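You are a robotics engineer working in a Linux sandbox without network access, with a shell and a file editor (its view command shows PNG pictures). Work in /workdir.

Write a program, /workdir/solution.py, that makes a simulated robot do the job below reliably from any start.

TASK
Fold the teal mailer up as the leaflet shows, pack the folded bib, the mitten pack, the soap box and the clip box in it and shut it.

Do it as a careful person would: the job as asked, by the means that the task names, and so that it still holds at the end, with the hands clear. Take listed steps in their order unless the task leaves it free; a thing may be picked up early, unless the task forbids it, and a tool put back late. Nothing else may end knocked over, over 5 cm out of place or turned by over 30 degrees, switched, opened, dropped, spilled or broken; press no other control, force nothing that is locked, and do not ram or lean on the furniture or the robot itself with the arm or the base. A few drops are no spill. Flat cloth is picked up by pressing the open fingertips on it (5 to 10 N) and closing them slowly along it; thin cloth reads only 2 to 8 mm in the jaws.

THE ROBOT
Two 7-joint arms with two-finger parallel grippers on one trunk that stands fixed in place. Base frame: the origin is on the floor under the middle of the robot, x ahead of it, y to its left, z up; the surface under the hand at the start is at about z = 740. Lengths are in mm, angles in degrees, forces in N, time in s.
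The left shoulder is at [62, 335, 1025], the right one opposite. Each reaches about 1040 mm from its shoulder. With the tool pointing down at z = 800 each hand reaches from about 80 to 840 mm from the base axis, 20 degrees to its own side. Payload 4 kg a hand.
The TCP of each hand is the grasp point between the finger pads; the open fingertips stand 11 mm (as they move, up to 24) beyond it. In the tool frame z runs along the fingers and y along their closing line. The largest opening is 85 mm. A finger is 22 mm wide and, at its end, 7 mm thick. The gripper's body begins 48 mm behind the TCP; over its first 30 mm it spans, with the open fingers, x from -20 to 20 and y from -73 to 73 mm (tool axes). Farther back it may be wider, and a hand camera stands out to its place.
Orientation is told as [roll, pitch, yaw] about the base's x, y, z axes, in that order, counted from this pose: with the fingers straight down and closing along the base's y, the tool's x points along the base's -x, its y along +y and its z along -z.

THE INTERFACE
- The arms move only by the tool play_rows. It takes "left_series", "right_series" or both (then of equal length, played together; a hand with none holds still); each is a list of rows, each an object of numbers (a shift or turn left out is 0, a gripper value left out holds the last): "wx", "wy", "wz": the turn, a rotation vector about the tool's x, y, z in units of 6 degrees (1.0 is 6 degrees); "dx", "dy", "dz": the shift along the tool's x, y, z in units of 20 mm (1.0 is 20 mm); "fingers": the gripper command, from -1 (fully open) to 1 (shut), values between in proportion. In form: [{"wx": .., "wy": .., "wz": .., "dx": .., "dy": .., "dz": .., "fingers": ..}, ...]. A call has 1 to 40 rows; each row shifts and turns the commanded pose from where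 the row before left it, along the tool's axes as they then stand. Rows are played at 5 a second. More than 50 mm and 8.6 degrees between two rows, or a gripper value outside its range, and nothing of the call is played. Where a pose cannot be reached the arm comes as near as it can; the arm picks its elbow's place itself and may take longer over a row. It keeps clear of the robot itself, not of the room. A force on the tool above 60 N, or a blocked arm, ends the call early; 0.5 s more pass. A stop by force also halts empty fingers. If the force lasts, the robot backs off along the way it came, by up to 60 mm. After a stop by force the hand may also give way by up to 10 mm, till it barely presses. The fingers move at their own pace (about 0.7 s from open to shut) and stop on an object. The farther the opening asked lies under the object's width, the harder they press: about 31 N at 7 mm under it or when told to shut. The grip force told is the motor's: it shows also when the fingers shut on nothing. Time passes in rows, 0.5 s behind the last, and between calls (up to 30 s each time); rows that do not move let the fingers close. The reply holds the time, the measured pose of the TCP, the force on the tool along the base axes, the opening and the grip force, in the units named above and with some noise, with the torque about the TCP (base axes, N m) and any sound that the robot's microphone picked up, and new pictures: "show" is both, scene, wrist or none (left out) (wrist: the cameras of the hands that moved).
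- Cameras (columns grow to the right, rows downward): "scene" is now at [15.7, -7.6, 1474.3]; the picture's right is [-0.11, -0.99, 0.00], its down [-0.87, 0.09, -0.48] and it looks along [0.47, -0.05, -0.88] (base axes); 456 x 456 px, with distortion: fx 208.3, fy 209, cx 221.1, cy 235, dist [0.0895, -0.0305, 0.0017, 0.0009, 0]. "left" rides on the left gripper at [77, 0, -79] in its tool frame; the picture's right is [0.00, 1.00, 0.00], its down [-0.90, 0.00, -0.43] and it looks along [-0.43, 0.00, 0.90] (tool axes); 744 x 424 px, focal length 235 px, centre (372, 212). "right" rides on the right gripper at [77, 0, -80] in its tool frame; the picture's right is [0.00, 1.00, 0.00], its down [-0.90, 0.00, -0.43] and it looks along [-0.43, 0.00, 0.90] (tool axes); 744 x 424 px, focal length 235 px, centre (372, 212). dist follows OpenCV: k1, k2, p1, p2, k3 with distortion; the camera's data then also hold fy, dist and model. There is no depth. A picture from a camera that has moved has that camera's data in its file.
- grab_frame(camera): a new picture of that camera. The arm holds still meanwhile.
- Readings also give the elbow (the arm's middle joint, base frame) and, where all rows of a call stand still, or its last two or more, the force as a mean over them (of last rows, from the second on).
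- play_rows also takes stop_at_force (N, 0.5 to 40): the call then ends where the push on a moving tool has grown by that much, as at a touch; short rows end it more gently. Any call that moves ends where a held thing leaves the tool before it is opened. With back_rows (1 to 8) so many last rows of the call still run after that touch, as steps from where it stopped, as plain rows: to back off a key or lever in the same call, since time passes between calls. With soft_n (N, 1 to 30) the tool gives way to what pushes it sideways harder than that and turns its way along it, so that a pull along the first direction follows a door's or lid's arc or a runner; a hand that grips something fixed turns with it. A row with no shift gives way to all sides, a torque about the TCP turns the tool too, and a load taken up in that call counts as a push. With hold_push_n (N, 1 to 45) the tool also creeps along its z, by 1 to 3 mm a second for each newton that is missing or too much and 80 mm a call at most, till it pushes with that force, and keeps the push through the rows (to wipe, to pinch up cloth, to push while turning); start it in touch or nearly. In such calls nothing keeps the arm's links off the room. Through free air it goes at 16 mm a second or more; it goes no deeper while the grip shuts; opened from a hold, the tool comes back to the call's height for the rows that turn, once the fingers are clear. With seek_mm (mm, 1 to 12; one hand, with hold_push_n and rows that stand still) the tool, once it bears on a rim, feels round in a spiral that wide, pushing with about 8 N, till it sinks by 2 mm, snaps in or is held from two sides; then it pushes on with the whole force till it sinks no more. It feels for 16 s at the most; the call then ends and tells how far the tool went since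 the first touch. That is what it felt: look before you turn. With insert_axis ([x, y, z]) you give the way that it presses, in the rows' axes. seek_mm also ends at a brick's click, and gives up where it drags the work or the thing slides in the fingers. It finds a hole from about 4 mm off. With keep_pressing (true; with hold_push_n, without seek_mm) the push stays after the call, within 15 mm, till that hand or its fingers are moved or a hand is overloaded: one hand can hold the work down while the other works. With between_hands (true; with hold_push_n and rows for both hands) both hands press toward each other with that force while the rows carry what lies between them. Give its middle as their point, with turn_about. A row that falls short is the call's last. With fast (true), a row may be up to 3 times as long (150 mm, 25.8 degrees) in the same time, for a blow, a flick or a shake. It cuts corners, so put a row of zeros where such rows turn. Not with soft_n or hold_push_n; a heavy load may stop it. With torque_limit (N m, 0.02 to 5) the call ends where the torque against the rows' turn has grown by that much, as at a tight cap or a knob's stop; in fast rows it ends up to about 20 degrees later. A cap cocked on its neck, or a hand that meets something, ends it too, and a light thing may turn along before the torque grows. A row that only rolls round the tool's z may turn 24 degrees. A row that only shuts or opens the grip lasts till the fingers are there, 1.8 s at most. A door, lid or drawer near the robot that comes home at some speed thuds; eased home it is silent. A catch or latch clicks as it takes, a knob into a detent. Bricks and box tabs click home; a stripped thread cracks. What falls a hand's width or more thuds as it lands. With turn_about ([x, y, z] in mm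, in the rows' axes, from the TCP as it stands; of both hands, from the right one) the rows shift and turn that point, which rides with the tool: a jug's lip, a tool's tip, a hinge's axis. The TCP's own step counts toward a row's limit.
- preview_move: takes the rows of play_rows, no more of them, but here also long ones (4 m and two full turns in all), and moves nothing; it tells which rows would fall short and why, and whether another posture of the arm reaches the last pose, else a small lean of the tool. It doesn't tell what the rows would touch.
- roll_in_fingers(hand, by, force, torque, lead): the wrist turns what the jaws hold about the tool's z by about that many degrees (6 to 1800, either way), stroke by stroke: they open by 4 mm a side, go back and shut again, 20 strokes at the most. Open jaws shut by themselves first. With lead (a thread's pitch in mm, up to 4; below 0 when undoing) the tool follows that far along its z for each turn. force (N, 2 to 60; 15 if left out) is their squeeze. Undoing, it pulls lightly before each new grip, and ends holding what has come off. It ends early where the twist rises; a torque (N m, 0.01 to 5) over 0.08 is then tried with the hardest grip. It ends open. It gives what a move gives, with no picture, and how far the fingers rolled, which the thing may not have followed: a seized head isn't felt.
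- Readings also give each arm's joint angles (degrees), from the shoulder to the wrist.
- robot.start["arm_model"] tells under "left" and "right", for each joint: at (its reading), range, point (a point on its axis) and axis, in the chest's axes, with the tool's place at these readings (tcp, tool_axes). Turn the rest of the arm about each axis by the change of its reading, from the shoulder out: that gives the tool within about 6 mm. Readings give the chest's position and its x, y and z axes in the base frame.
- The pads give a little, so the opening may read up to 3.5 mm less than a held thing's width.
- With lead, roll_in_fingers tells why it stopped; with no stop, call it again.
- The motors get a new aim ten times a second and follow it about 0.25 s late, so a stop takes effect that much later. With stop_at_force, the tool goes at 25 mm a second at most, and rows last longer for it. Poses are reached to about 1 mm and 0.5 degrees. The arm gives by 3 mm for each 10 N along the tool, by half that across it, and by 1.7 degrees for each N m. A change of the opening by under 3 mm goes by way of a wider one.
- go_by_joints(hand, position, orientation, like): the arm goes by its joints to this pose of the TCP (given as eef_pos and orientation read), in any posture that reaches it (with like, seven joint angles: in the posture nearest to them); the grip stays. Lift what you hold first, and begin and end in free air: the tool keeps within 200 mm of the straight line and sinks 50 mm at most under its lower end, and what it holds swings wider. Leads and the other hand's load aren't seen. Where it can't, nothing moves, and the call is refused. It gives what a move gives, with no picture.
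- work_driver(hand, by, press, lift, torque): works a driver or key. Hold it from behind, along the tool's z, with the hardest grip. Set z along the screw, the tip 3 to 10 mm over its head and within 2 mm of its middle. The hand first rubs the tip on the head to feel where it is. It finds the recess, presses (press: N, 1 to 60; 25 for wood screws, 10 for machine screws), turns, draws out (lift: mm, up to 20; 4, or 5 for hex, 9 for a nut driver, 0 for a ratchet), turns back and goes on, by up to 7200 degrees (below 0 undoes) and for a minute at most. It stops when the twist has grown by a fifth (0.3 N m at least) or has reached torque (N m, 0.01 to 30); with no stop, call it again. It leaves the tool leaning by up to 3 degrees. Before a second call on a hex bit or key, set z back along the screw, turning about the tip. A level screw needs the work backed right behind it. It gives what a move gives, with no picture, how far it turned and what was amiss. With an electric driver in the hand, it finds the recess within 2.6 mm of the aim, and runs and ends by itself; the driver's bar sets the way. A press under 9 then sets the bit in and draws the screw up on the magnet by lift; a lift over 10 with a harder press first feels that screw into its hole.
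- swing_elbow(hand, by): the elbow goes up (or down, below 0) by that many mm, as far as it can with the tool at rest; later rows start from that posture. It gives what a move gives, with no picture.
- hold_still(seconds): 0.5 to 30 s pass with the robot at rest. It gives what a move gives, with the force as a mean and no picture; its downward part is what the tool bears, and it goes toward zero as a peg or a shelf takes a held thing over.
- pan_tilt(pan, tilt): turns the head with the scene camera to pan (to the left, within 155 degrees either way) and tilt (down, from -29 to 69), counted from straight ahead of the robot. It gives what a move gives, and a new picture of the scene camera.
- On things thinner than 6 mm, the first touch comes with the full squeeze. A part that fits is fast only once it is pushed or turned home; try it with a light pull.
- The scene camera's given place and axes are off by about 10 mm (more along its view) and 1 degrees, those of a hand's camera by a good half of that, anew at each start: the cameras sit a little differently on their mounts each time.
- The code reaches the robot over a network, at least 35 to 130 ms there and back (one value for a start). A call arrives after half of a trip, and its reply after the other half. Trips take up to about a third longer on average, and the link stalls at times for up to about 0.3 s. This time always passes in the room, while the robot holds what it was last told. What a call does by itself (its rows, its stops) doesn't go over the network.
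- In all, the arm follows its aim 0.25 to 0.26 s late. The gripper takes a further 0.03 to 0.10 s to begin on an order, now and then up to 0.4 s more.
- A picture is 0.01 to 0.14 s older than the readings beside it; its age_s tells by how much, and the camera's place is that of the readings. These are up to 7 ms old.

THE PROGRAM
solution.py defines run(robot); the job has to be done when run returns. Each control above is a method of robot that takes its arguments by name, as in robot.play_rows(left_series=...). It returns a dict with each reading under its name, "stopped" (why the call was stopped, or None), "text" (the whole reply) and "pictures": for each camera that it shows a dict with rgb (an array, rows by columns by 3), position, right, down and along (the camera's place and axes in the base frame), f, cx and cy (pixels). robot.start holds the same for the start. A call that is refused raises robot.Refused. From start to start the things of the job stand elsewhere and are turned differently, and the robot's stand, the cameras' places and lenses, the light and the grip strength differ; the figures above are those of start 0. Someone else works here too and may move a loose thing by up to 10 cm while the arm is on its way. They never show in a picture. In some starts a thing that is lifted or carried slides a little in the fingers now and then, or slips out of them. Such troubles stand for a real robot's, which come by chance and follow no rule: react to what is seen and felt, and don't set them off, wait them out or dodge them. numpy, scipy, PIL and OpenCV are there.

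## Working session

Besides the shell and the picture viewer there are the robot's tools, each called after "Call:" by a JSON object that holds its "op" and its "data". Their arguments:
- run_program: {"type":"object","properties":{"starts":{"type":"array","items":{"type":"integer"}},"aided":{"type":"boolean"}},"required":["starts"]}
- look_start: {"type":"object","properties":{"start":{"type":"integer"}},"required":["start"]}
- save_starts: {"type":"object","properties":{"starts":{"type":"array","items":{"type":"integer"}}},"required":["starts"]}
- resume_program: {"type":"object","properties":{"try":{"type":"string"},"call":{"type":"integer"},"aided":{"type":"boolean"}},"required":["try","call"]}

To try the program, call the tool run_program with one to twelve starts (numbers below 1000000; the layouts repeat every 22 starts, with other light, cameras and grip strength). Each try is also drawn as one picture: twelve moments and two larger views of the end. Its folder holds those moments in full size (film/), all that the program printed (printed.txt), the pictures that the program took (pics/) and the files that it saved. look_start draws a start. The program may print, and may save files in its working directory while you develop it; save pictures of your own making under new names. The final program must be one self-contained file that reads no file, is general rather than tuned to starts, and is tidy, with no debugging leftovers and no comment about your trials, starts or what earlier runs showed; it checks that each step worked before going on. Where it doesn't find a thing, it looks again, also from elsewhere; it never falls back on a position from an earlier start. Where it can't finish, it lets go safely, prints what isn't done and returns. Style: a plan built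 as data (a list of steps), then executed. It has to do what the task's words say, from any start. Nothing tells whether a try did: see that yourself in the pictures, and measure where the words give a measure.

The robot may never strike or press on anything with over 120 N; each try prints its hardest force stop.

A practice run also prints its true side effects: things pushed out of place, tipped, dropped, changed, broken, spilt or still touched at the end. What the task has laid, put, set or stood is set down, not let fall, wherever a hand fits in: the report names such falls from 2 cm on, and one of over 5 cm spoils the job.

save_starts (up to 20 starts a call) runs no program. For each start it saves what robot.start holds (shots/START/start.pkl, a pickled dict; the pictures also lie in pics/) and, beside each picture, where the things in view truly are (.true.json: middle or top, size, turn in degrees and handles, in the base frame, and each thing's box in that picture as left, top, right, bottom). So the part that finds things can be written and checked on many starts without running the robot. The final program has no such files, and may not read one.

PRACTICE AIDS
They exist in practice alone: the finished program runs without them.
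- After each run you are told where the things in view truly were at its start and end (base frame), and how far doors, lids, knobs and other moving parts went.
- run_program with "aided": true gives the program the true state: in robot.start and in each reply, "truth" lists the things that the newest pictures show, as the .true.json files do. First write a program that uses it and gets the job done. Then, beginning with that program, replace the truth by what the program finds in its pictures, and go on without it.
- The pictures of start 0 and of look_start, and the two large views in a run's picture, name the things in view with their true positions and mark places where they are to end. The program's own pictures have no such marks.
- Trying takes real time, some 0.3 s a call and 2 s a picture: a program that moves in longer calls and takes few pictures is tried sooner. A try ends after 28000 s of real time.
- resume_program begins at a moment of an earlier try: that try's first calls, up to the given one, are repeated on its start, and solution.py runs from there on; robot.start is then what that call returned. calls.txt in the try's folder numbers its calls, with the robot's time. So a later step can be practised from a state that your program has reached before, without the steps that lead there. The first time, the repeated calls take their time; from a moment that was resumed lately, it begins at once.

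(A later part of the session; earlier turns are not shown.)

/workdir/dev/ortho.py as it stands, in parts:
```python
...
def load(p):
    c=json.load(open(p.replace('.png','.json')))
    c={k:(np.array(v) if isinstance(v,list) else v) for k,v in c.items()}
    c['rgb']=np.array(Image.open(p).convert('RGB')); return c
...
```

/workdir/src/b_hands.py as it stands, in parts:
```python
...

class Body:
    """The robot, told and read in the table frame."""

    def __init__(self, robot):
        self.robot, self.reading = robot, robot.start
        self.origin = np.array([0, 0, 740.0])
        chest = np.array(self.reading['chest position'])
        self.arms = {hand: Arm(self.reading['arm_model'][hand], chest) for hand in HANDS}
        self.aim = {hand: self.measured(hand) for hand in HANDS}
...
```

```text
truly, parts that move: teal mailer left inner wall turns from 90 (shut) to 0 (open) degrees: 0 at the start, 0 to 110 on the way, 89.1 at the end; teal mailer left wall top turns from 90 (shut) to 0 (open) degrees: 0 at the start, -0.5 to 99.1 on the way, 90.2 at the end; teal mailer left outer wall turns from 90 (shut) to 0 (open) degrees: -0 at the start, -0.1 to 90.4 on the way, 89.6 at the end; teal mailer left front ear turns from 90 (shut) to 0 (open) degrees: -0 at the start, -0 to 153.2 on the way, 89.5 at the end; teal mailer left back ear turns from 90 (shut) to 0 (open) degrees: 0 at the start, -37.1 to 146.3 on the way, 89.5 at the end; teal mailer front wall turns from 90 (shut) to 0 (open) degrees: 0 at the start, 0 to 90.1 on the way, 85.5 at the end; teal mailer left lid wing turns from 90 (shut) to 0 (open) degrees: 0 at the start, 0 to 153 on the way, 90.7 at the end; teal mailer back wall turns from 90 (shut) to 0 (open) degrees: -0 at the start, -0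 to 150.1 on the way, 91.2 at the end
The mailer is folded, packed and shut.

start 311: the program ran to its end; ended at 1861 s after 564 calls; force stops 0; side effects: none; picture: runs/090_start311/film.png
truly, at the start (base frame, mm): teal mailer middle [507.0, -370.0, 741.0], turned -140.0 degrees; folded bib middle [701.0, -105.0, 748.0], turned -30.0 degrees; teal mailer inside top [510.0, -373.0, 743.0], turned -140.0 degrees; mitten pack middle [888.0, -422.0, 748.0], turned 55.0 degrees; soap box middle [205.0, -693.0, 749.0], turned 28.0 degrees; clip box middle [278.0, -568.0, 748.0], turned 51.0 degrees; teal mailer right inner wall middle [350.0, -500.0, 741.0], turned to 0.0 degrees (shut 90.0, open 0.0); teal mailer right wall top middle [376.0, -478.0, 741.0], turned to 0.0 degrees (shut 90.0, open 0.0); teal mailer right outer wall middle [403.0, -456.0, 741.0], turned to -0.0 degrees (shut 90.0, open 0.0); teal mailer right back ear middle [467.0, -521.0, 741.0], turned to 0.0 degrees (shut 90.0, open 0.0); teal mailer right front ear middle [352.0, -381.0, 741.0], turned to -0.0 degrees (shut 90.0, open 0.0); teal mailer right lid wing middle [535.0, -585.0, 741.0], turned to 0.0 degrees (shut 90.0, open 0.0); teal mailer back wall middle [566.0, -441.0, 741.0], turned to -0.0 degrees (shut 90.0, open 0.0); teal mailer front wall middle [449.0, -299.0, 741.0], turned to 0.0 degrees (shut 90.0, open 0.0); teal mailer lid middle [624.0, -511.0, 741.0], turned to -0.0 degrees (shut 90.0, open 0.0); teal mailer left front ear middle [547.0, -219.0, 741.0], turned to -0.0 degrees (shut 90.0, open 0.0)
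truly, at the end (base frame, mm): teal mailer middle [563.0, -247.0, 741.0], turned -89.0 degrees; folded bib middle [572.0, -186.0, 751.0], turned -179.0 degrees; teal mailer inside top [567.0, -247.0, 743.0], turned -89.0 degrees; mitten pack middle [573.0, -303.0, 751.0], turned -179.0 degrees; soap box middle [589.0, -244.0, 752.0], turned 92.0 degrees; clip box middle [546.0, -247.0, 751.0], turned 91.0 degrees; teal mailer right wall top middle [565.0, -347.0, 805.0], turned to 88.7 degrees (shut 90.0, open 0.0); teal mailer left wall top middle [562.0, -147.0, 805.0], turned to 89.1 degrees (shut 90.0, open 0.0); teal mailer right outer wall middle [565.0, -350.0, 773.0], turned to 89.6 degrees (shut 90.0, open 0.0); teal mailer left outer wall middle [562.0, -143.0, 773.0], turned to 89.6 degrees (shut 90.0, open 0.0); teal mailer right inner wall middle [565.0, -343.0, 774.0], turned to 90.7 degrees (shut 90.0, open 0.0); teal mailer right lid wing middle [565.0, -337.0, 779.0], turned to 95.0 degrees (shut 90.0, open 0.0); teal mailer right front ear middle [531.0, -347.0, 772.0], turned to 89.5 degrees (shut 90.0, open 0.0); teal mailer left lid wing middle [562.0, -156.0, 779.0], turned to 93.7 degrees (shut 90.0, open 0.0); teal mailer right back ear middle [598.0, -346.0, 771.0], turned to 89.5 degrees (shut 90.0, open 0.0); mailer leaflet middle [618.0, -865.0, 873.0], turned -121.0 degrees
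truly, parts that move: teal mailer right inner wall turns from 90 (shut) to 0 (open) degrees: 0 at the start, 0 to 109.3 on the way, 90.7 at the end; teal mailer right wall top turns from 90 (shut) to 0 (open) degrees: 0 at the start, 0 to 99.5 on the way, 88.7 at the end; teal mailer right outer wall turns from 90 (shut) to 0 (open) degrees: -0 at the start, -0 to 90.4 on the way, 89.6 at the end; teal mailer right back ear turns from 90 (shut) to 0 (open) degrees: 0 at the start, -35.1 to 152.1 on the way, 89.5 at the end; teal mailer right front ear turns from 90 (shut) to 0 (open) degrees: -0 at the start, -0 to 149.6 on the way, 89.5 at the end; teal mailer right lid wing turns from 90 (shut) to 0 (open) degrees: 0 at the start, 0 to 161.3 on the way, 95 at the end; teal mailer back wall turns from 90 (shut) to 0 (open) degrees: -0 at the start, -0 to 149.6 on the way, 91.2 at the end; teal mailer front wall turns from 90 (shut) to 0 (open) degrees: 0 at the start, 0 to 89.9 on the way, 89.1 at the end
The mailer is folded, packed and shut.
```

```bash
cd /workdir; python - <<'E'
from PIL import Image, ImageDraw
import glob
fs=sorted(glob.glob('runs/090_start*/film.png'))
print(Image.open(fs[0]).size)
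W=Image.new('RGB',(1600,1200))
for i,f in enumerate(fs):
    im=Image.open(f).convert('RGB').crop((120,600,520,1000)); ImageDraw.Draw(im).text((5,5),f[14:17],fill='red'); W.paste(im,(i%4*400,i//4*400))
W.save('/tmp/ends.png')
E
for d in runs/090_start*; do echo $d $(ls $d/pics/*.png | wc -l) $(grep -ci "left the\|leaves\|slip\|thud" $d/calls.txt); done; ls runs/090_start300; sed -n 300,306p runs/090_start307/calls.txt; cmp solution.py keep/v10.py && echo same
```

```text
(1280, 1000)
runs/090_start300 59 0
runs/090_start301 59 0
runs/090_start302 57 0
runs/090_start303 58 0
runs/090_start304 60 0
runs/090_start305 57 0
runs/090_start306 57 0
runs/090_start307 57 0
runs/090_start308 58 0
runs/090_start309 57 0
runs/090_start310 57 0
runs/090_start311 70 0
calls.txt
film
film.png
pics
printed.txt
solution.py
300 944.1 s play_rows
301 945.2 s hold_still
302 948.2 s play_rows
303 948.3 s grab_frame
304 951.8 s play_rows
305 952.9 s hold_still
306 955.5 s play_rows
same
```

View /tmp/ends.png

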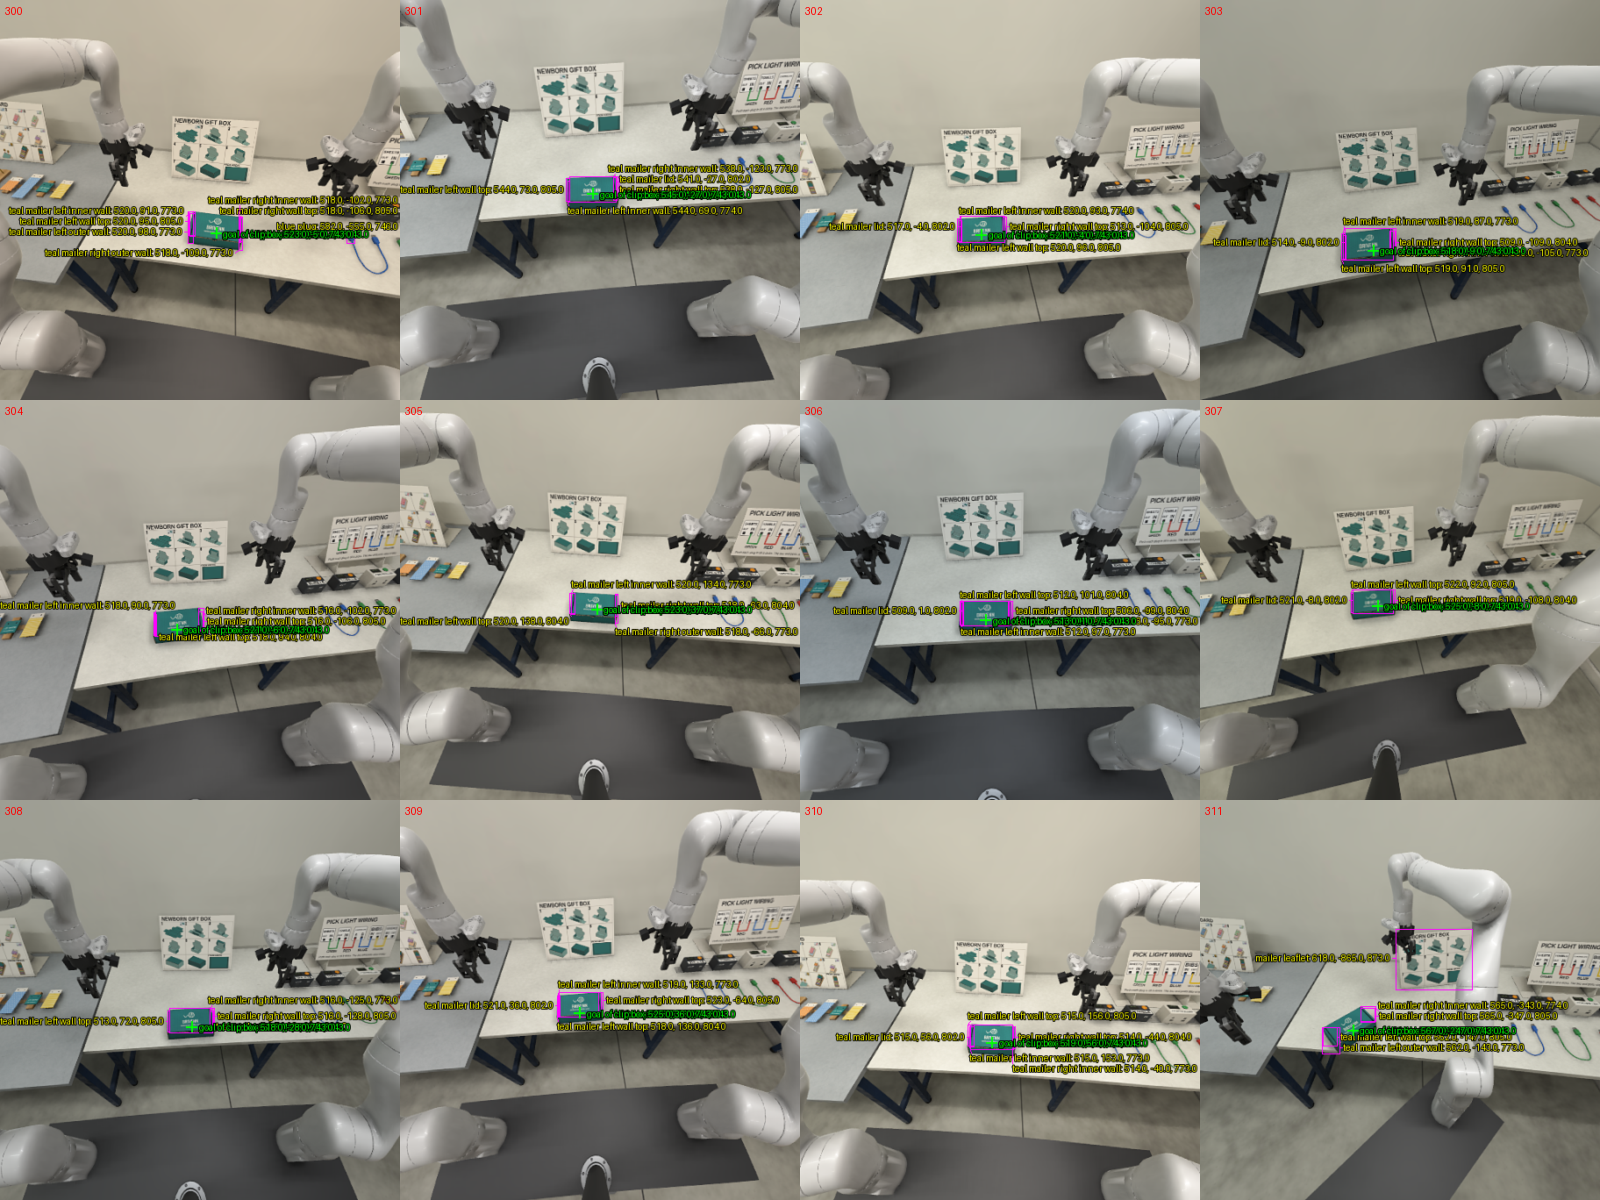

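```bash
cd /workdir; python - <<'E'
from PIL import Image, ImageDraw
import glob
ds=sorted(glob.glob('runs/090_start*'))
W=Image.new('RGB',(1674,1272))
for i,d in enumerate(ds):
    f=sorted(glob.glob(d+'/pics/*.png'))[-1]
    im=Image.open(f).convert('RGB').resize((558,318)); ImageDraw.Draw(im).text((5,5),f,fill='red'); W.paste(im,(i%3*558,i//3*318))
W.save('/tmp/last.png')
fs=sorted(glob.glob('runs/090_start311/pics/*.png'))
W=Image.new('RGB',(7*279,10*159))
for i,f in enumerate(fs):
    im=Image.open(f).convert('RGB').resize((279,159)); ImageDraw.Draw(im).text((3,3),f.split('/')[-1],fill='red'); W.paste(im,(i%7*279,i//7*159))
W.save('/tmp/311.png')
E
```

```text
(no output)
```

View /tmp/last.png

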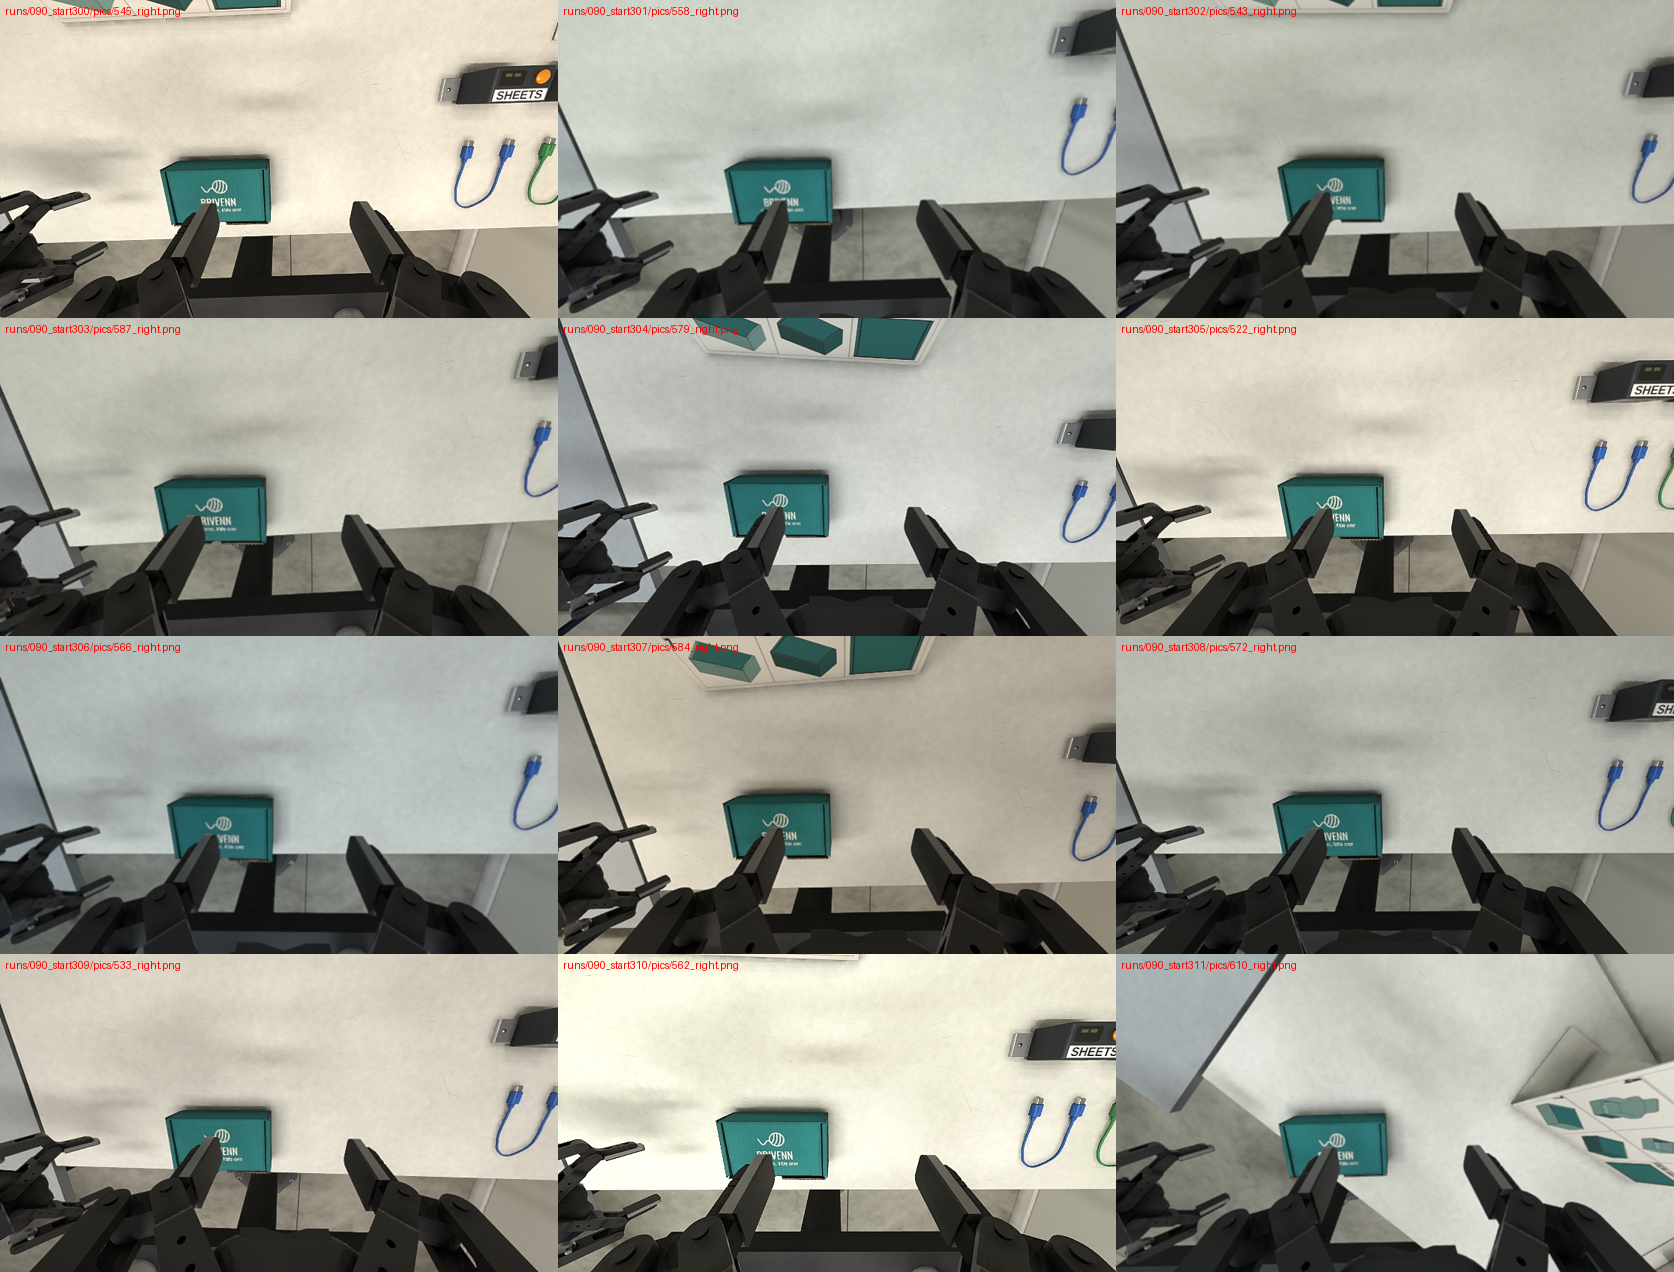

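View /tmp/311.png

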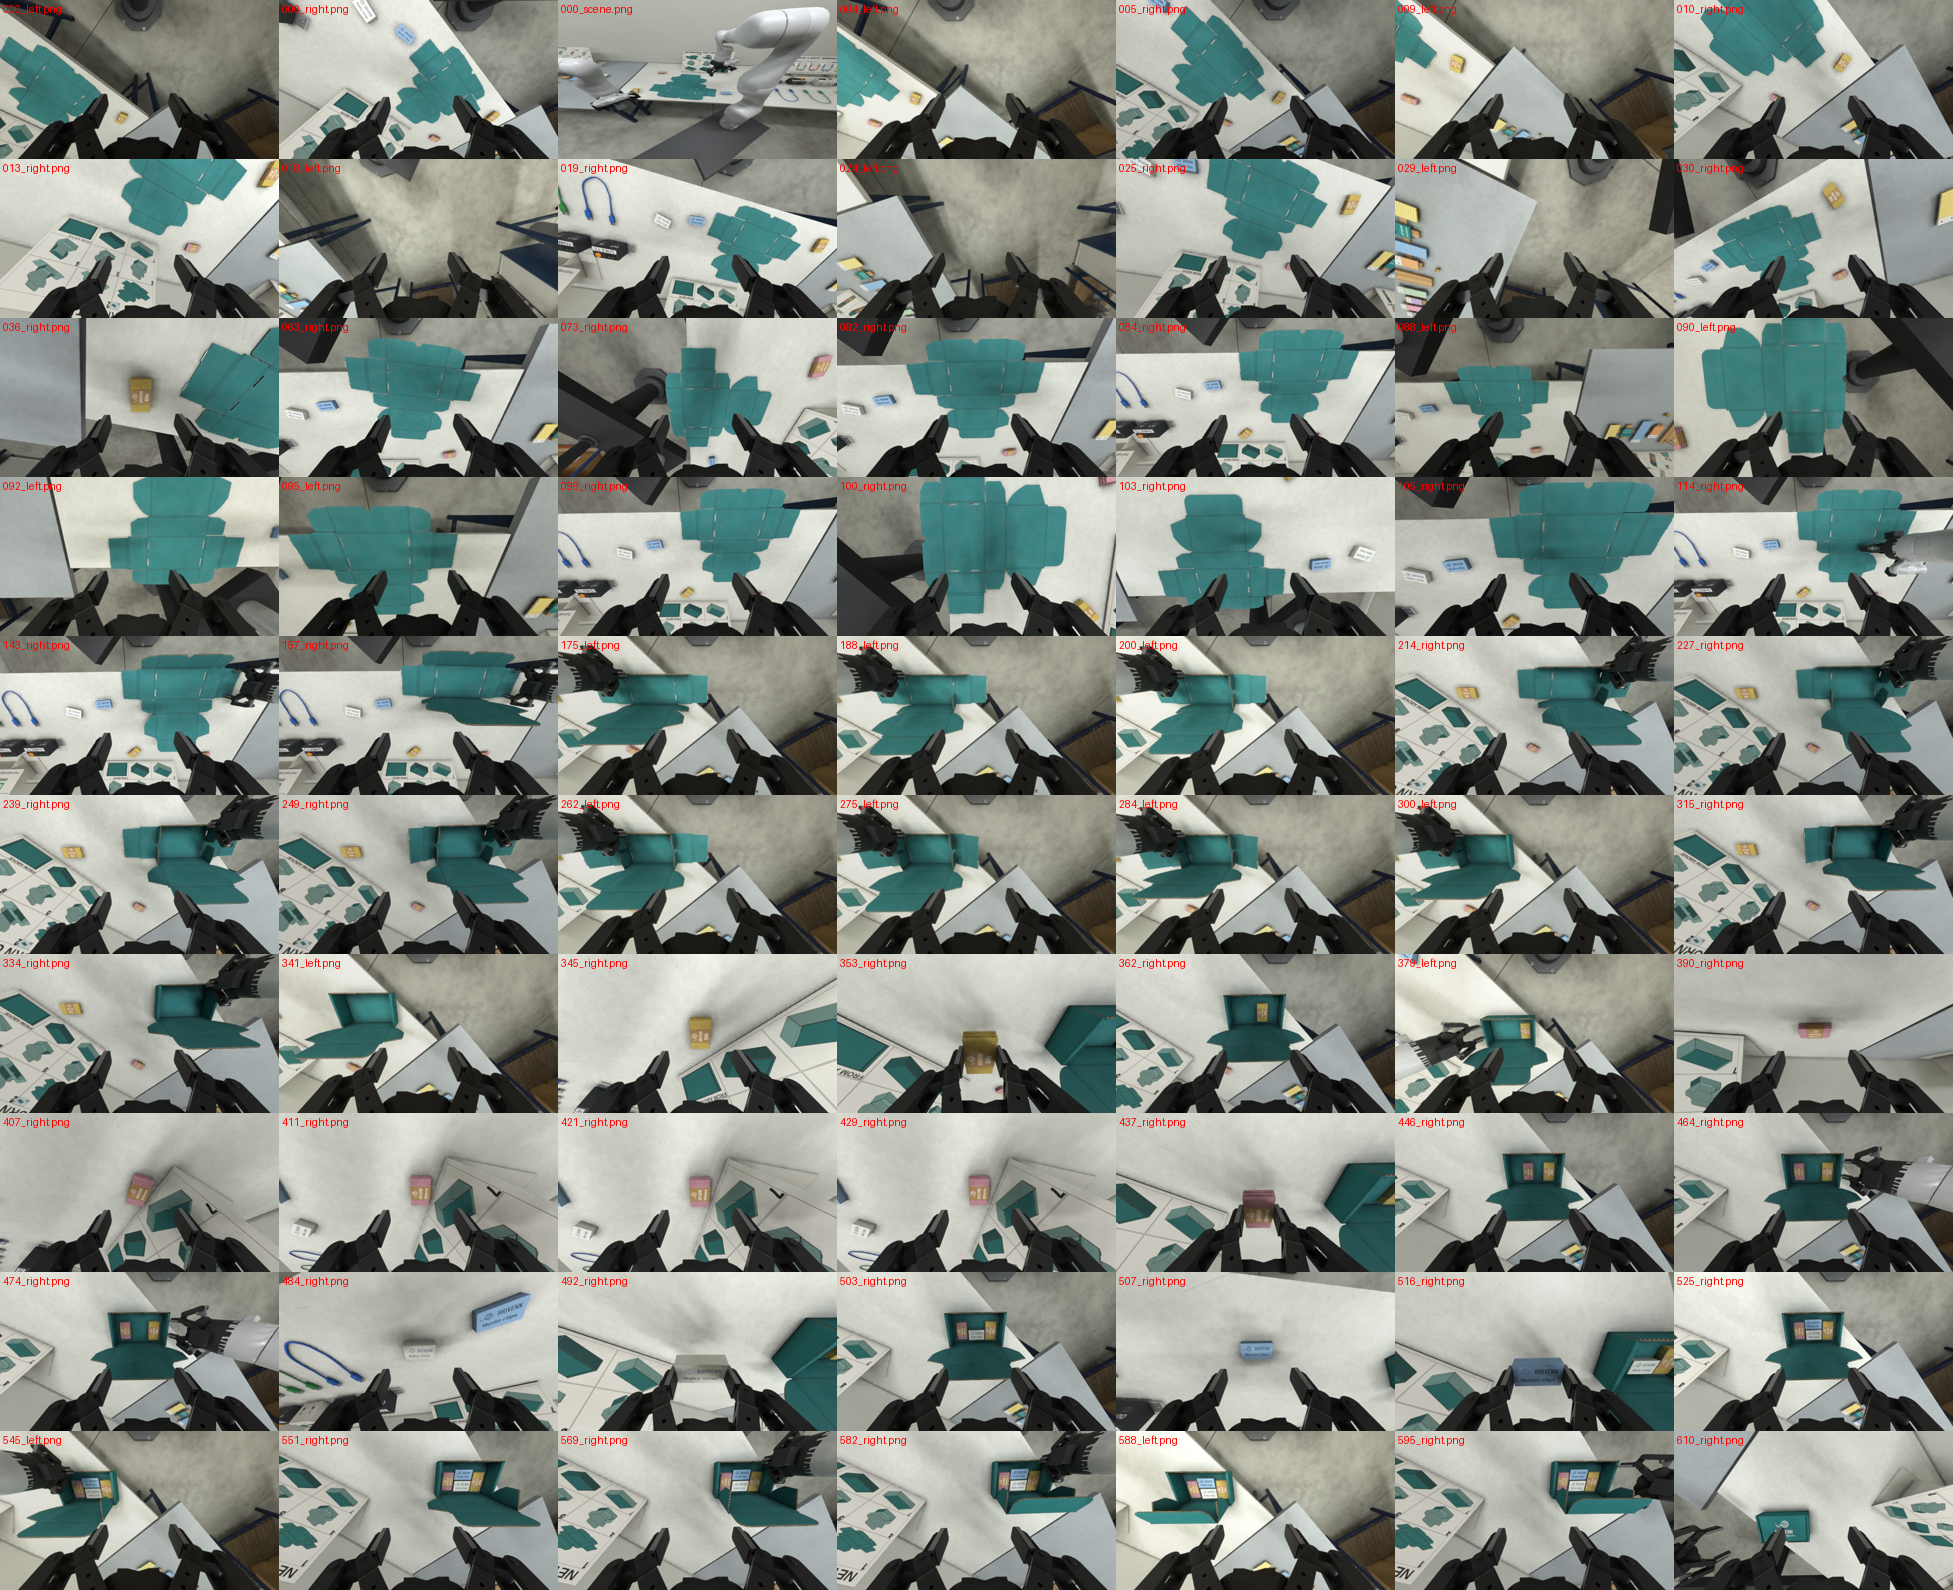

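```bash
cd /workdir; python - <<'E'
from PIL import Image, ImageDraw
import json
d='runs/090_start311/pics/'
ns=['345_right','390_right','407_right','411_right','421_right','429_right']
W=Image.new('RGB',(1488,1272))
for i,n in enumerate(ns):
    im=Image.open(d+n+'.png').convert('RGB'); ImageDraw.Draw(im).text((3,3),n,fill='red'); W.paste(im,(i%2*744,i//2*424))
    j=json.load(open(d+n+'.json')); print(n,{k:j[k] for k in j if k in('position','along','right')})
W.save('/tmp/m.png')
E
grep -n grab_frame runs/090_start311/calls.txt | sed -n 45,52p; awk '$1>=340 && $1<=392' runs/090_start311/calls.txt | tr '\n' ';'; grep -h -A12 '"mailer leaflet"' shots/3/pics/000_scene.true.json | head -40 | cut -c1-1500
```

```text
345_right {'position': [571.2, -578.3, 898.9], 'right': [1.0, 0.0027, -0.0], 'along': [0.0015, -0.5791, -0.8152]}
390_right {'position': [754.0, -323.6, 843.3], 'right': [0.5858, 0.8104, 0.0011], 'along': [0.713, -0.5148, -0.476]}
407_right {'position': [572.3, -577.2, 897.6], 'right': [1.0, 0.0047, -0.0002], 'along': [0.0025, -0.5767, -0.817]}
411_right {'position': [601.0, -579.2, 900.4], 'right': [0.9491, -0.315, -0.0007], 'along': [-0.1824, -0.5478, -0.8165]}
421_right {'position': [602.5, -578.0, 898.0], 'right': [0.9438, -0.3306, 0.0025], 'along': [-0.1895, -0.547, -0.8154]}
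429_right {'position': [600.7, -578.6, 901.3], 'right': [0.9482, -0.3177, 0.0015], 'along': [-0.1824, -0.5483, -0.8162]}
336:336 1177.3 s grab_frame
346:346 1208.6 s grab_frame
363:363 1253.7 s grab_frame
367:367 1259.9 s grab_frame
376:376 1272.3 s grab_frame
384:384 1284.2 s grab_frame
392:392 1300.9 s grab_frame
400:400 1330.6 s grab_frame
340 1186.1 s go_by_joints;341 1187.9 s play_rows;342 1197.4 s go_by_joints;343 1198.6 s play_rows;344 1203.5 s go_by_joints;345 1208.5 s play_rows;346 1208.6 s grab_frame;347 1209.8 s play_rows;348 1211.6 s play_rows;349 1212.9 s play_rows;350 1214.0 s hold_still;351 1215.4 s play_rows;352 1217.0 s play_rows;353 1222.8 s play_rows;354 1231.4 s play_rows;355 1232.8 s play_rows;356 1233.9 s play_rows;357 1236.1 s play_rows;358 1237.4 s play_rows;359 1238.2 s play_rows;360 1250.1 s go_by_joints;361 1252.5 s play_rows;362 1253.6 s hold_still;363 1253.7 s grab_frame;364 1255.0 s play_rows;365 1257.4 s go_by_joints;366 1259.8 s play_rows;367 1259.9 s grab_frame;368 1261.0 s play_rows;369 1263.0 s play_rows;370 1264.6 s play_rows;371 1266.1 s play_rows;372 1266.9 s play_rows;373 1268.7 s go_by_joints;374 1271.1 s play_rows;375 1272.2 s hold_still;376 1272.3 s grab_frame;377 1273.4 s play_rows;378 1275.5 s play_rows;379 1277.1 s play_rows;380 1278.5 s play_rows;381 1279.8 s play_rows;382 1281.7 s go_by_joints;383 1284.1 s play_rows;384 1284.2 s grab_frame;385 1285.3 s play_rows;386 1287.1 s play_rows;387 1288.6 s play_rows;388 1290.0 s play_rows;389 1291.6 s play_rows;390 1293.8 s play_rows;391 1300.8 s play_rows;392 1300.9 s grab_frame;
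```

View /tmp/m.png

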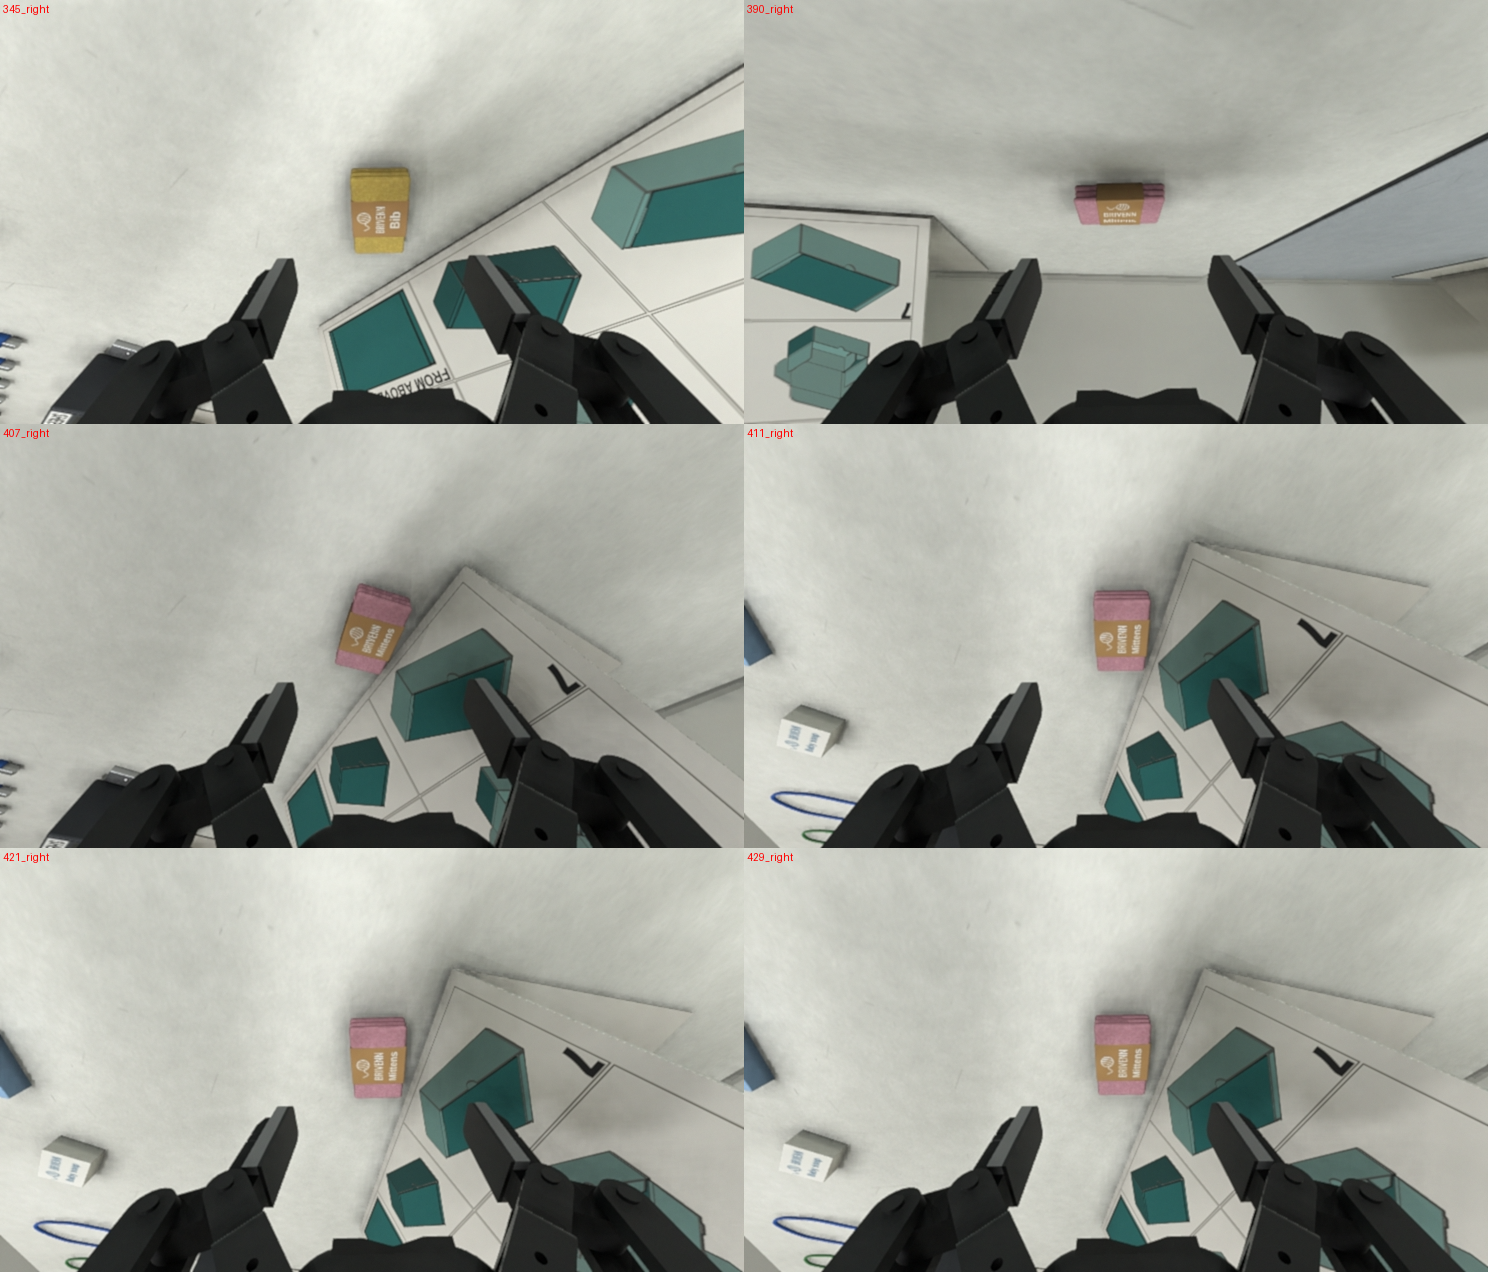

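```bash
cd /workdir; python - <<'E'
import json,glob
for f in glob.glob('shots/3/pics/*.true.json')+glob.glob('shots/25/pics/*.true.json')+glob.glob('shots/0/pics/*.true.json'):
    j=json.load(open(f)); L=j if isinstance(j,list) else j.get('things',j)
    for t in L:
        if 'leaflet' in json.dumps(t): print(f,t)
E
ls runs/090_start311/film; ls -d runs/08[6-9]*; sed -n 1,303p src/b_hands.py | grep -n "def glide" ; python - <<'E'
import re
s=open('/workdir/src/b_hands.py').read()
i=s.index('class Body'); print(s[i:])
E
```

```text
00_0s.png
01_88s.png
02_147s.png
03_215s.png
04_329s.png
05_410s.png
06_603s.png
07_760s.png
08_1071s.png
09_1475s.png
10_1642s.png
11_1861s.png
runs/086_start111
runs/087_start115
runs/087_start116
runs/087_start117
runs/087_start118
runs/087_start119
runs/087_start120
runs/087_start121
runs/087_start122
runs/087_start123
runs/087_start124
runs/087_start125
runs/087_start126
runs/088_start127
runs/088_start128
runs/088_start129
runs/088_start130
runs/088_start131
runs/088_start132
runs/088_start133
runs/088_start134
runs/088_start136
runs/088_start201
runs/089_start140
runs/089_start144
runs/089_start147
runs/089_start153
runs/089_start155
runs/089_start201
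runs/089_start223
runs/089_start245
runs/089_start267
runs/089_start289
203:    def glide(self, hand, tip, turn):
class Body:
    """The robot, told and read in the table frame."""

    def __init__(self, robot):
        self.robot, self.reading = robot, robot.start
        self.origin = np.array([0, 0, 740.0])
        chest = np.array(self.reading['chest position'])
        self.arms = {hand: Arm(self.reading['arm_model'][hand], chest) for hand in HANDS}
        self.aim = {hand: self.measured(hand) for hand in HANDS}
        self.opening = {hand: 85.0 for hand in HANDS}

    def call(self, control, **arguments):
        try:
            self.reading = {**self.reading, 'stopped': None, **getattr(self.robot, control)(**arguments)}
        except self.robot.Refused as refusal:
            raise Trouble(f'{control} was refused: {refusal}') from None
        return self.reading

    def measured(self, hand):
        """The TCP's position and the tool's axes in the base frame."""
        turn = Rotation.from_euler('xyz', self.reading[hand + '_orientation'], degrees=True).as_matrix()
        return np.array(self.reading[hand + '_eef_pos'], float), turn @ TOOL_AT_REST

    def width(self, hand):
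        return max(0.0, self.reading[hand + '_width'])

    def force(self, hand):
        return np.array(self.reading[hand + '_wrist_force']) @ TABLE_AXES

    def pose(self, hand):
        """The fingertips' middle and the tool's axes."""
        position, turn = self.measured(hand)
        tip = position + turn[:, 2] * finger_reach(self.width(hand))
        return (tip - self.origin) @ TABLE_AXES, TABLE_AXES.T @ turn

    def _tcp(self, tip, turn, width):
        turn = TABLE_AXES @ turn
        return self.origin + TABLE_AXES @ tip - turn[:, 2] * finger_reach(width), turn

    def _stations(self, hand, way):
        """One TCP pose and opening for each row along the waypoints."""
        position, turn = self.aim[hand]
        width = self.opening[hand]
        tip = (position + turn[:, 2] * finger_reach(width) - self.origin) @ TABLE_AXES
        turn, stations = TABLE_AXES.T @ turn, []
        for to in way:
            shift = np.zeros(3) if to.tip is None else np.asarray(to.tip, float) - tip
            swing = np.zeros(3) if to.turn is None else Rotation.from_matrix(turn.T @ to.turn).as_rotvec()
            spread = 0 if to.width is None else to.width - width
            count = int(np.ceil(max(1, np.linalg.norm(shift) / to.pace - 1e-6,
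                                    np.degrees(np.linalg.norm(swing)) / 8, abs(spread) / 25)))
            for _ in range(count):
                tip, width = tip + shift / count, width + spread / count
                turn = turn @ Rotation.from_rotvec(swing / count).as_matrix()
                stations.append((*self._tcp(tip, turn, width), width))
        return stations

    def _rows(self, hand, stations):
        (position, turn), width, rows = self.aim[hand], self.opening[hand], []
        for next_position, next_turn, next_width in stations:
            shift = (next_position - position) @ turn / 20
            swing = Rotation.from_matrix(turn.T @ next_turn).as_rotvec(degrees=True) / 6
            rows.append(dict(zip(('dx', 'dy', 'dz', 'wx', 'wy', 'wz'), map(float, np.r_[shift, swing]))))
            if abs(next_width - width) > 1e-6:
                rows[-1]['fingers'] = float(np.clip(1 - 2 * next_width / 85, -1, 1))
            position, turn, width = next_position, next_turn, next_width
        return rows

    def go(self, hand, way, **options):
        """Moves a hand along waypoints. Tells whether a stop_at_force ended the move."""
        stations = self._stations(hand, way)
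        while stations:
            batch = stations[:40]
            reply = self.call('play_rows', **{hand + '_series': self._rows(hand, batch)}, **options)
            last_row = re.search(r'(?:stopped in|as far as the arm can:) row (\d+)', reply['text'])
            done = min(int(last_row.group(1)), len(batch)) if last_row else len(batch)
            self.aim[hand], self.opening[hand] = batch[done - 1][:2], batch[done - 1][2]
            if last_row and reply['stopped']:
                position, turn = self.measured(hand)
                done = np.argmin([np.linalg.norm(p - position) + 150 * np.linalg.norm(t - turn)
                                  for p, t, _ in batch[:done]])
            stations = stations[done:]
            if reply['stopped'] or 'hold_push_n' in options:
                self.aim[hand] = self.measured(hand)
            if reply['stopped'] and 'as much as was asked' in reply['text']:
                return True
            if reply['stopped'] and 'left the tool' not in reply['text']:
                raise Trouble(f'the {hand} hand was stopped: {reply["stopped"]}')
            if 'out of reach' in reply['text']:
                miss = np.linalg.norm(self.measured(hand)[0] - self.aim[hand][0])
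                self.aim[hand] = self.measured(hand)
                if miss > 25:
                    raise Trouble(f'the {hand} hand cannot reach where it should go')
        if np.linalg.norm(self.measured(hand)[0] - self.aim[hand][0]) > 2 + np.linalg.norm(self.force(hand)) / 1.2:
            self.dwell(0.5)
            self.aim[hand] = self.measured(hand)
        return False

    def posture(self, hand, tip, turn, width):
        return self.arms[hand].posture(*self._tcp(np.asarray(tip, float), turn, width))

    def stretch(self, hand, to):
        """The way from the shoulder to the wrist, with the hand at a waypoint."""
        position, turn = self._tcp(np.asarray(to.tip, float), to.turn, to.width or 0)
        return (position - WRIST * turn[:, 2] - self.arms[hand].shoulder) @ TABLE_AXES

    def drawn_in(self, hand, tip, turn):
        """The nearest point at the same height that the fingertips reach with ease."""
        *level, height = self.stretch(hand, To(tip, turn, self.opening[hand]))
        for reach in LONGEST_REACH - np.arange(0, 161, 20):
            share = np.sqrt(max(0, reach ** 2 - height ** 2)) / np.linalg.norm(level)
            point = tip - max(0, 1 - share) * np.r_[level, 0]
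            if abs(self.posture(hand, point, turn, self.opening[hand])[0][5]) < LARGEST_BEND:
                break
        return point

    def reaches(self, hand, tips, turn, width):
        """Whether the hand can go through these points with its axes kept, and some play to spare."""
        rolls = []
        for tip in tips[::-1]:
            if np.linalg.norm(self.stretch(hand, To(tip, turn, width))) > LONGEST_REACH:
                return False
            joints, cost = self.posture(hand, tip, turn, width)
            rolls.append(joints[6])
            if cost > 10 or np.ptp(rolls) > 120:
                return False
        return True

    def glide(self, hand, tip, turn):
        """Waypoints of a straight move that rolls the wrist the way round that its range allows."""
        (start, axes), arm = self.pose(hand), self.arms[hand]
        roll = self.posture(hand, tip, turn, self.opening[hand])[0][6] - self.reading[hand + '_joint angles'][6]
        roll *= arm.axes[6] @ arm.turn[:, 2]
        swing = Rotation.from_matrix(axes.T @ turn @ rotation((0, 0, 1), -roll)).as_rotvec()
        return [To(start + share * (tip - start),
                   axes @ Rotation.from_rotvec(share * swing).as_matrix() @ rotation((0, 0, 1), share * roll), pace=20)
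                for share in (0.25, 0.5, 0.75, 1)]

    def jump(self, hand, tip, turn):
        """Goes through free air by the joints, into the posture that suits the pose."""
        joints, _ = self.posture(hand, tip, turn, self.opening[hand])
        position, turn = self._tcp(np.asarray(tip, float), turn, self.opening[hand])
        orientation = Rotation.from_matrix(turn @ TOOL_AT_REST).as_euler('xyz', degrees=True)
        self.call('go_by_joints', hand=hand, position=position.tolist(), orientation=orientation.tolist(),
                  like=joints.tolist())
        self.aim[hand] = self.measured(hand)
        if self.reading['stopped']:
            raise Trouble(f'the {hand} hand was stopped: {self.reading["stopped"]}')

    def dwell(self, seconds):
        for _ in range(int(np.ceil(seconds / 30))):
            self.call('hold_still', seconds=seconds / np.ceil(seconds / 30))


class Tool:
    """One hand at work in the frame of a thing, mirrored or not."""

    def __init__(self, body, hand, place=(0, 0, 0), mirrored=False):
        self.body, self.hand, self.place = body, hand, np.array(place, float)
        self.flip = MIRROR if mirrored else np.eye(3)
        self.axes = rotation((0, 0, 1), place[2]) @ self.flip
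        self.unflip = np.diag([1.0, -1.0 if mirrored else 1.0, 1.0])

    def put(self, to):
        """A waypoint in the table frame."""
        return to._replace(tip=None if to.tip is None else laid(self.place, self.flip @ np.asarray(to.tip, float)),
                           turn=None if to.turn is None else self.axes @ to.turn @ self.unflip)

    @property
    def tip(self):
        return self.flip @ seen_from(self.place, self.body.pose(self.hand)[0])

    @property
    def width(self):
        return self.body.width(self.hand)

    @property
    def force(self):
        return self.body.force(self.hand) @ self.axes

    def go(self, *way, **options):
        return self.body.go(self.hand, [self.put(to) for to in way], **options)

    def stretch(self, to):
        return np.linalg.norm(self.body.stretch(self.hand, self.put(to)))

    def eased(self, to):
        """This waypoint, with the hand leant a little toward its shoulder if the arm is short for it."""
        u, v, _ = self.body.stretch(self.hand, self.put(to)) @ self.axes
        tilt = ramp(self.stretch(to) - LONGEST_REACH, [0, 60], [0, 12])
        return to._replace(turn=rotation((v, -u, 0), tilt) @ to.turn)

    def drift(self, tip):
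        """Goes straight through free air to a point, or as near to it as is in reach."""
        tip = self.body.drawn_in(self.hand, self.put(To(tip)).tip, self.body.pose(self.hand)[1])
        self.body.go(self.hand, [To(tip)])

    def rise(self, height):
        if self.tip[2] < height - 2:
            self.drift([*self.tip[:2], height])

    def above(self, to, height):
        """The point over a waypoint, or the nearest in reach, and the waypoint's axes; in the table frame."""
        tip, turn, _, _ = self.put(to._replace(tip=[*to.tip[:2], max(height, to.tip[2])]))
        return self.body.drawn_in(self.hand, tip, turn), turn

    def fly(self, to, height):
        """Rises to a safe height and crosses to above a waypoint, taking on its axes and opening."""
        self.rise(height)
        if to.width is not None and abs(to.width - self.body.opening[self.hand]) > 1:
            self.go(To(width=to.width))
        self.body.jump(self.hand, *self.above(to, height))

    def touch(self, tip, force):
        """Creeps toward a point till the push has grown by this force; tells whether it has."""
        return self.go(To(tip, pace=2), stop_at_force=force)

    def press(self, force, *way, keep=False):
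        """Presses straight down with this force, while it moves along the waypoints."""
        down = self.body.pose(self.hand)[1].T @ [0, 0, -1.0]
        self.go(*(way or [WAIT] * 6), hold_push_n=force, insert_axis=down.tolist(), keep_pressing=keep)

    def grip(self, width=0):
        """Shuts the fingers on a thing of about this width; gives the width that they find."""
        self.go(To(width=width))
        self.body.call('play_rows', **{self.hand + '_series': [{'fingers': 1.0}, {'dx': 0.0}, {'dx': 0.0}]})
        return self.width
```

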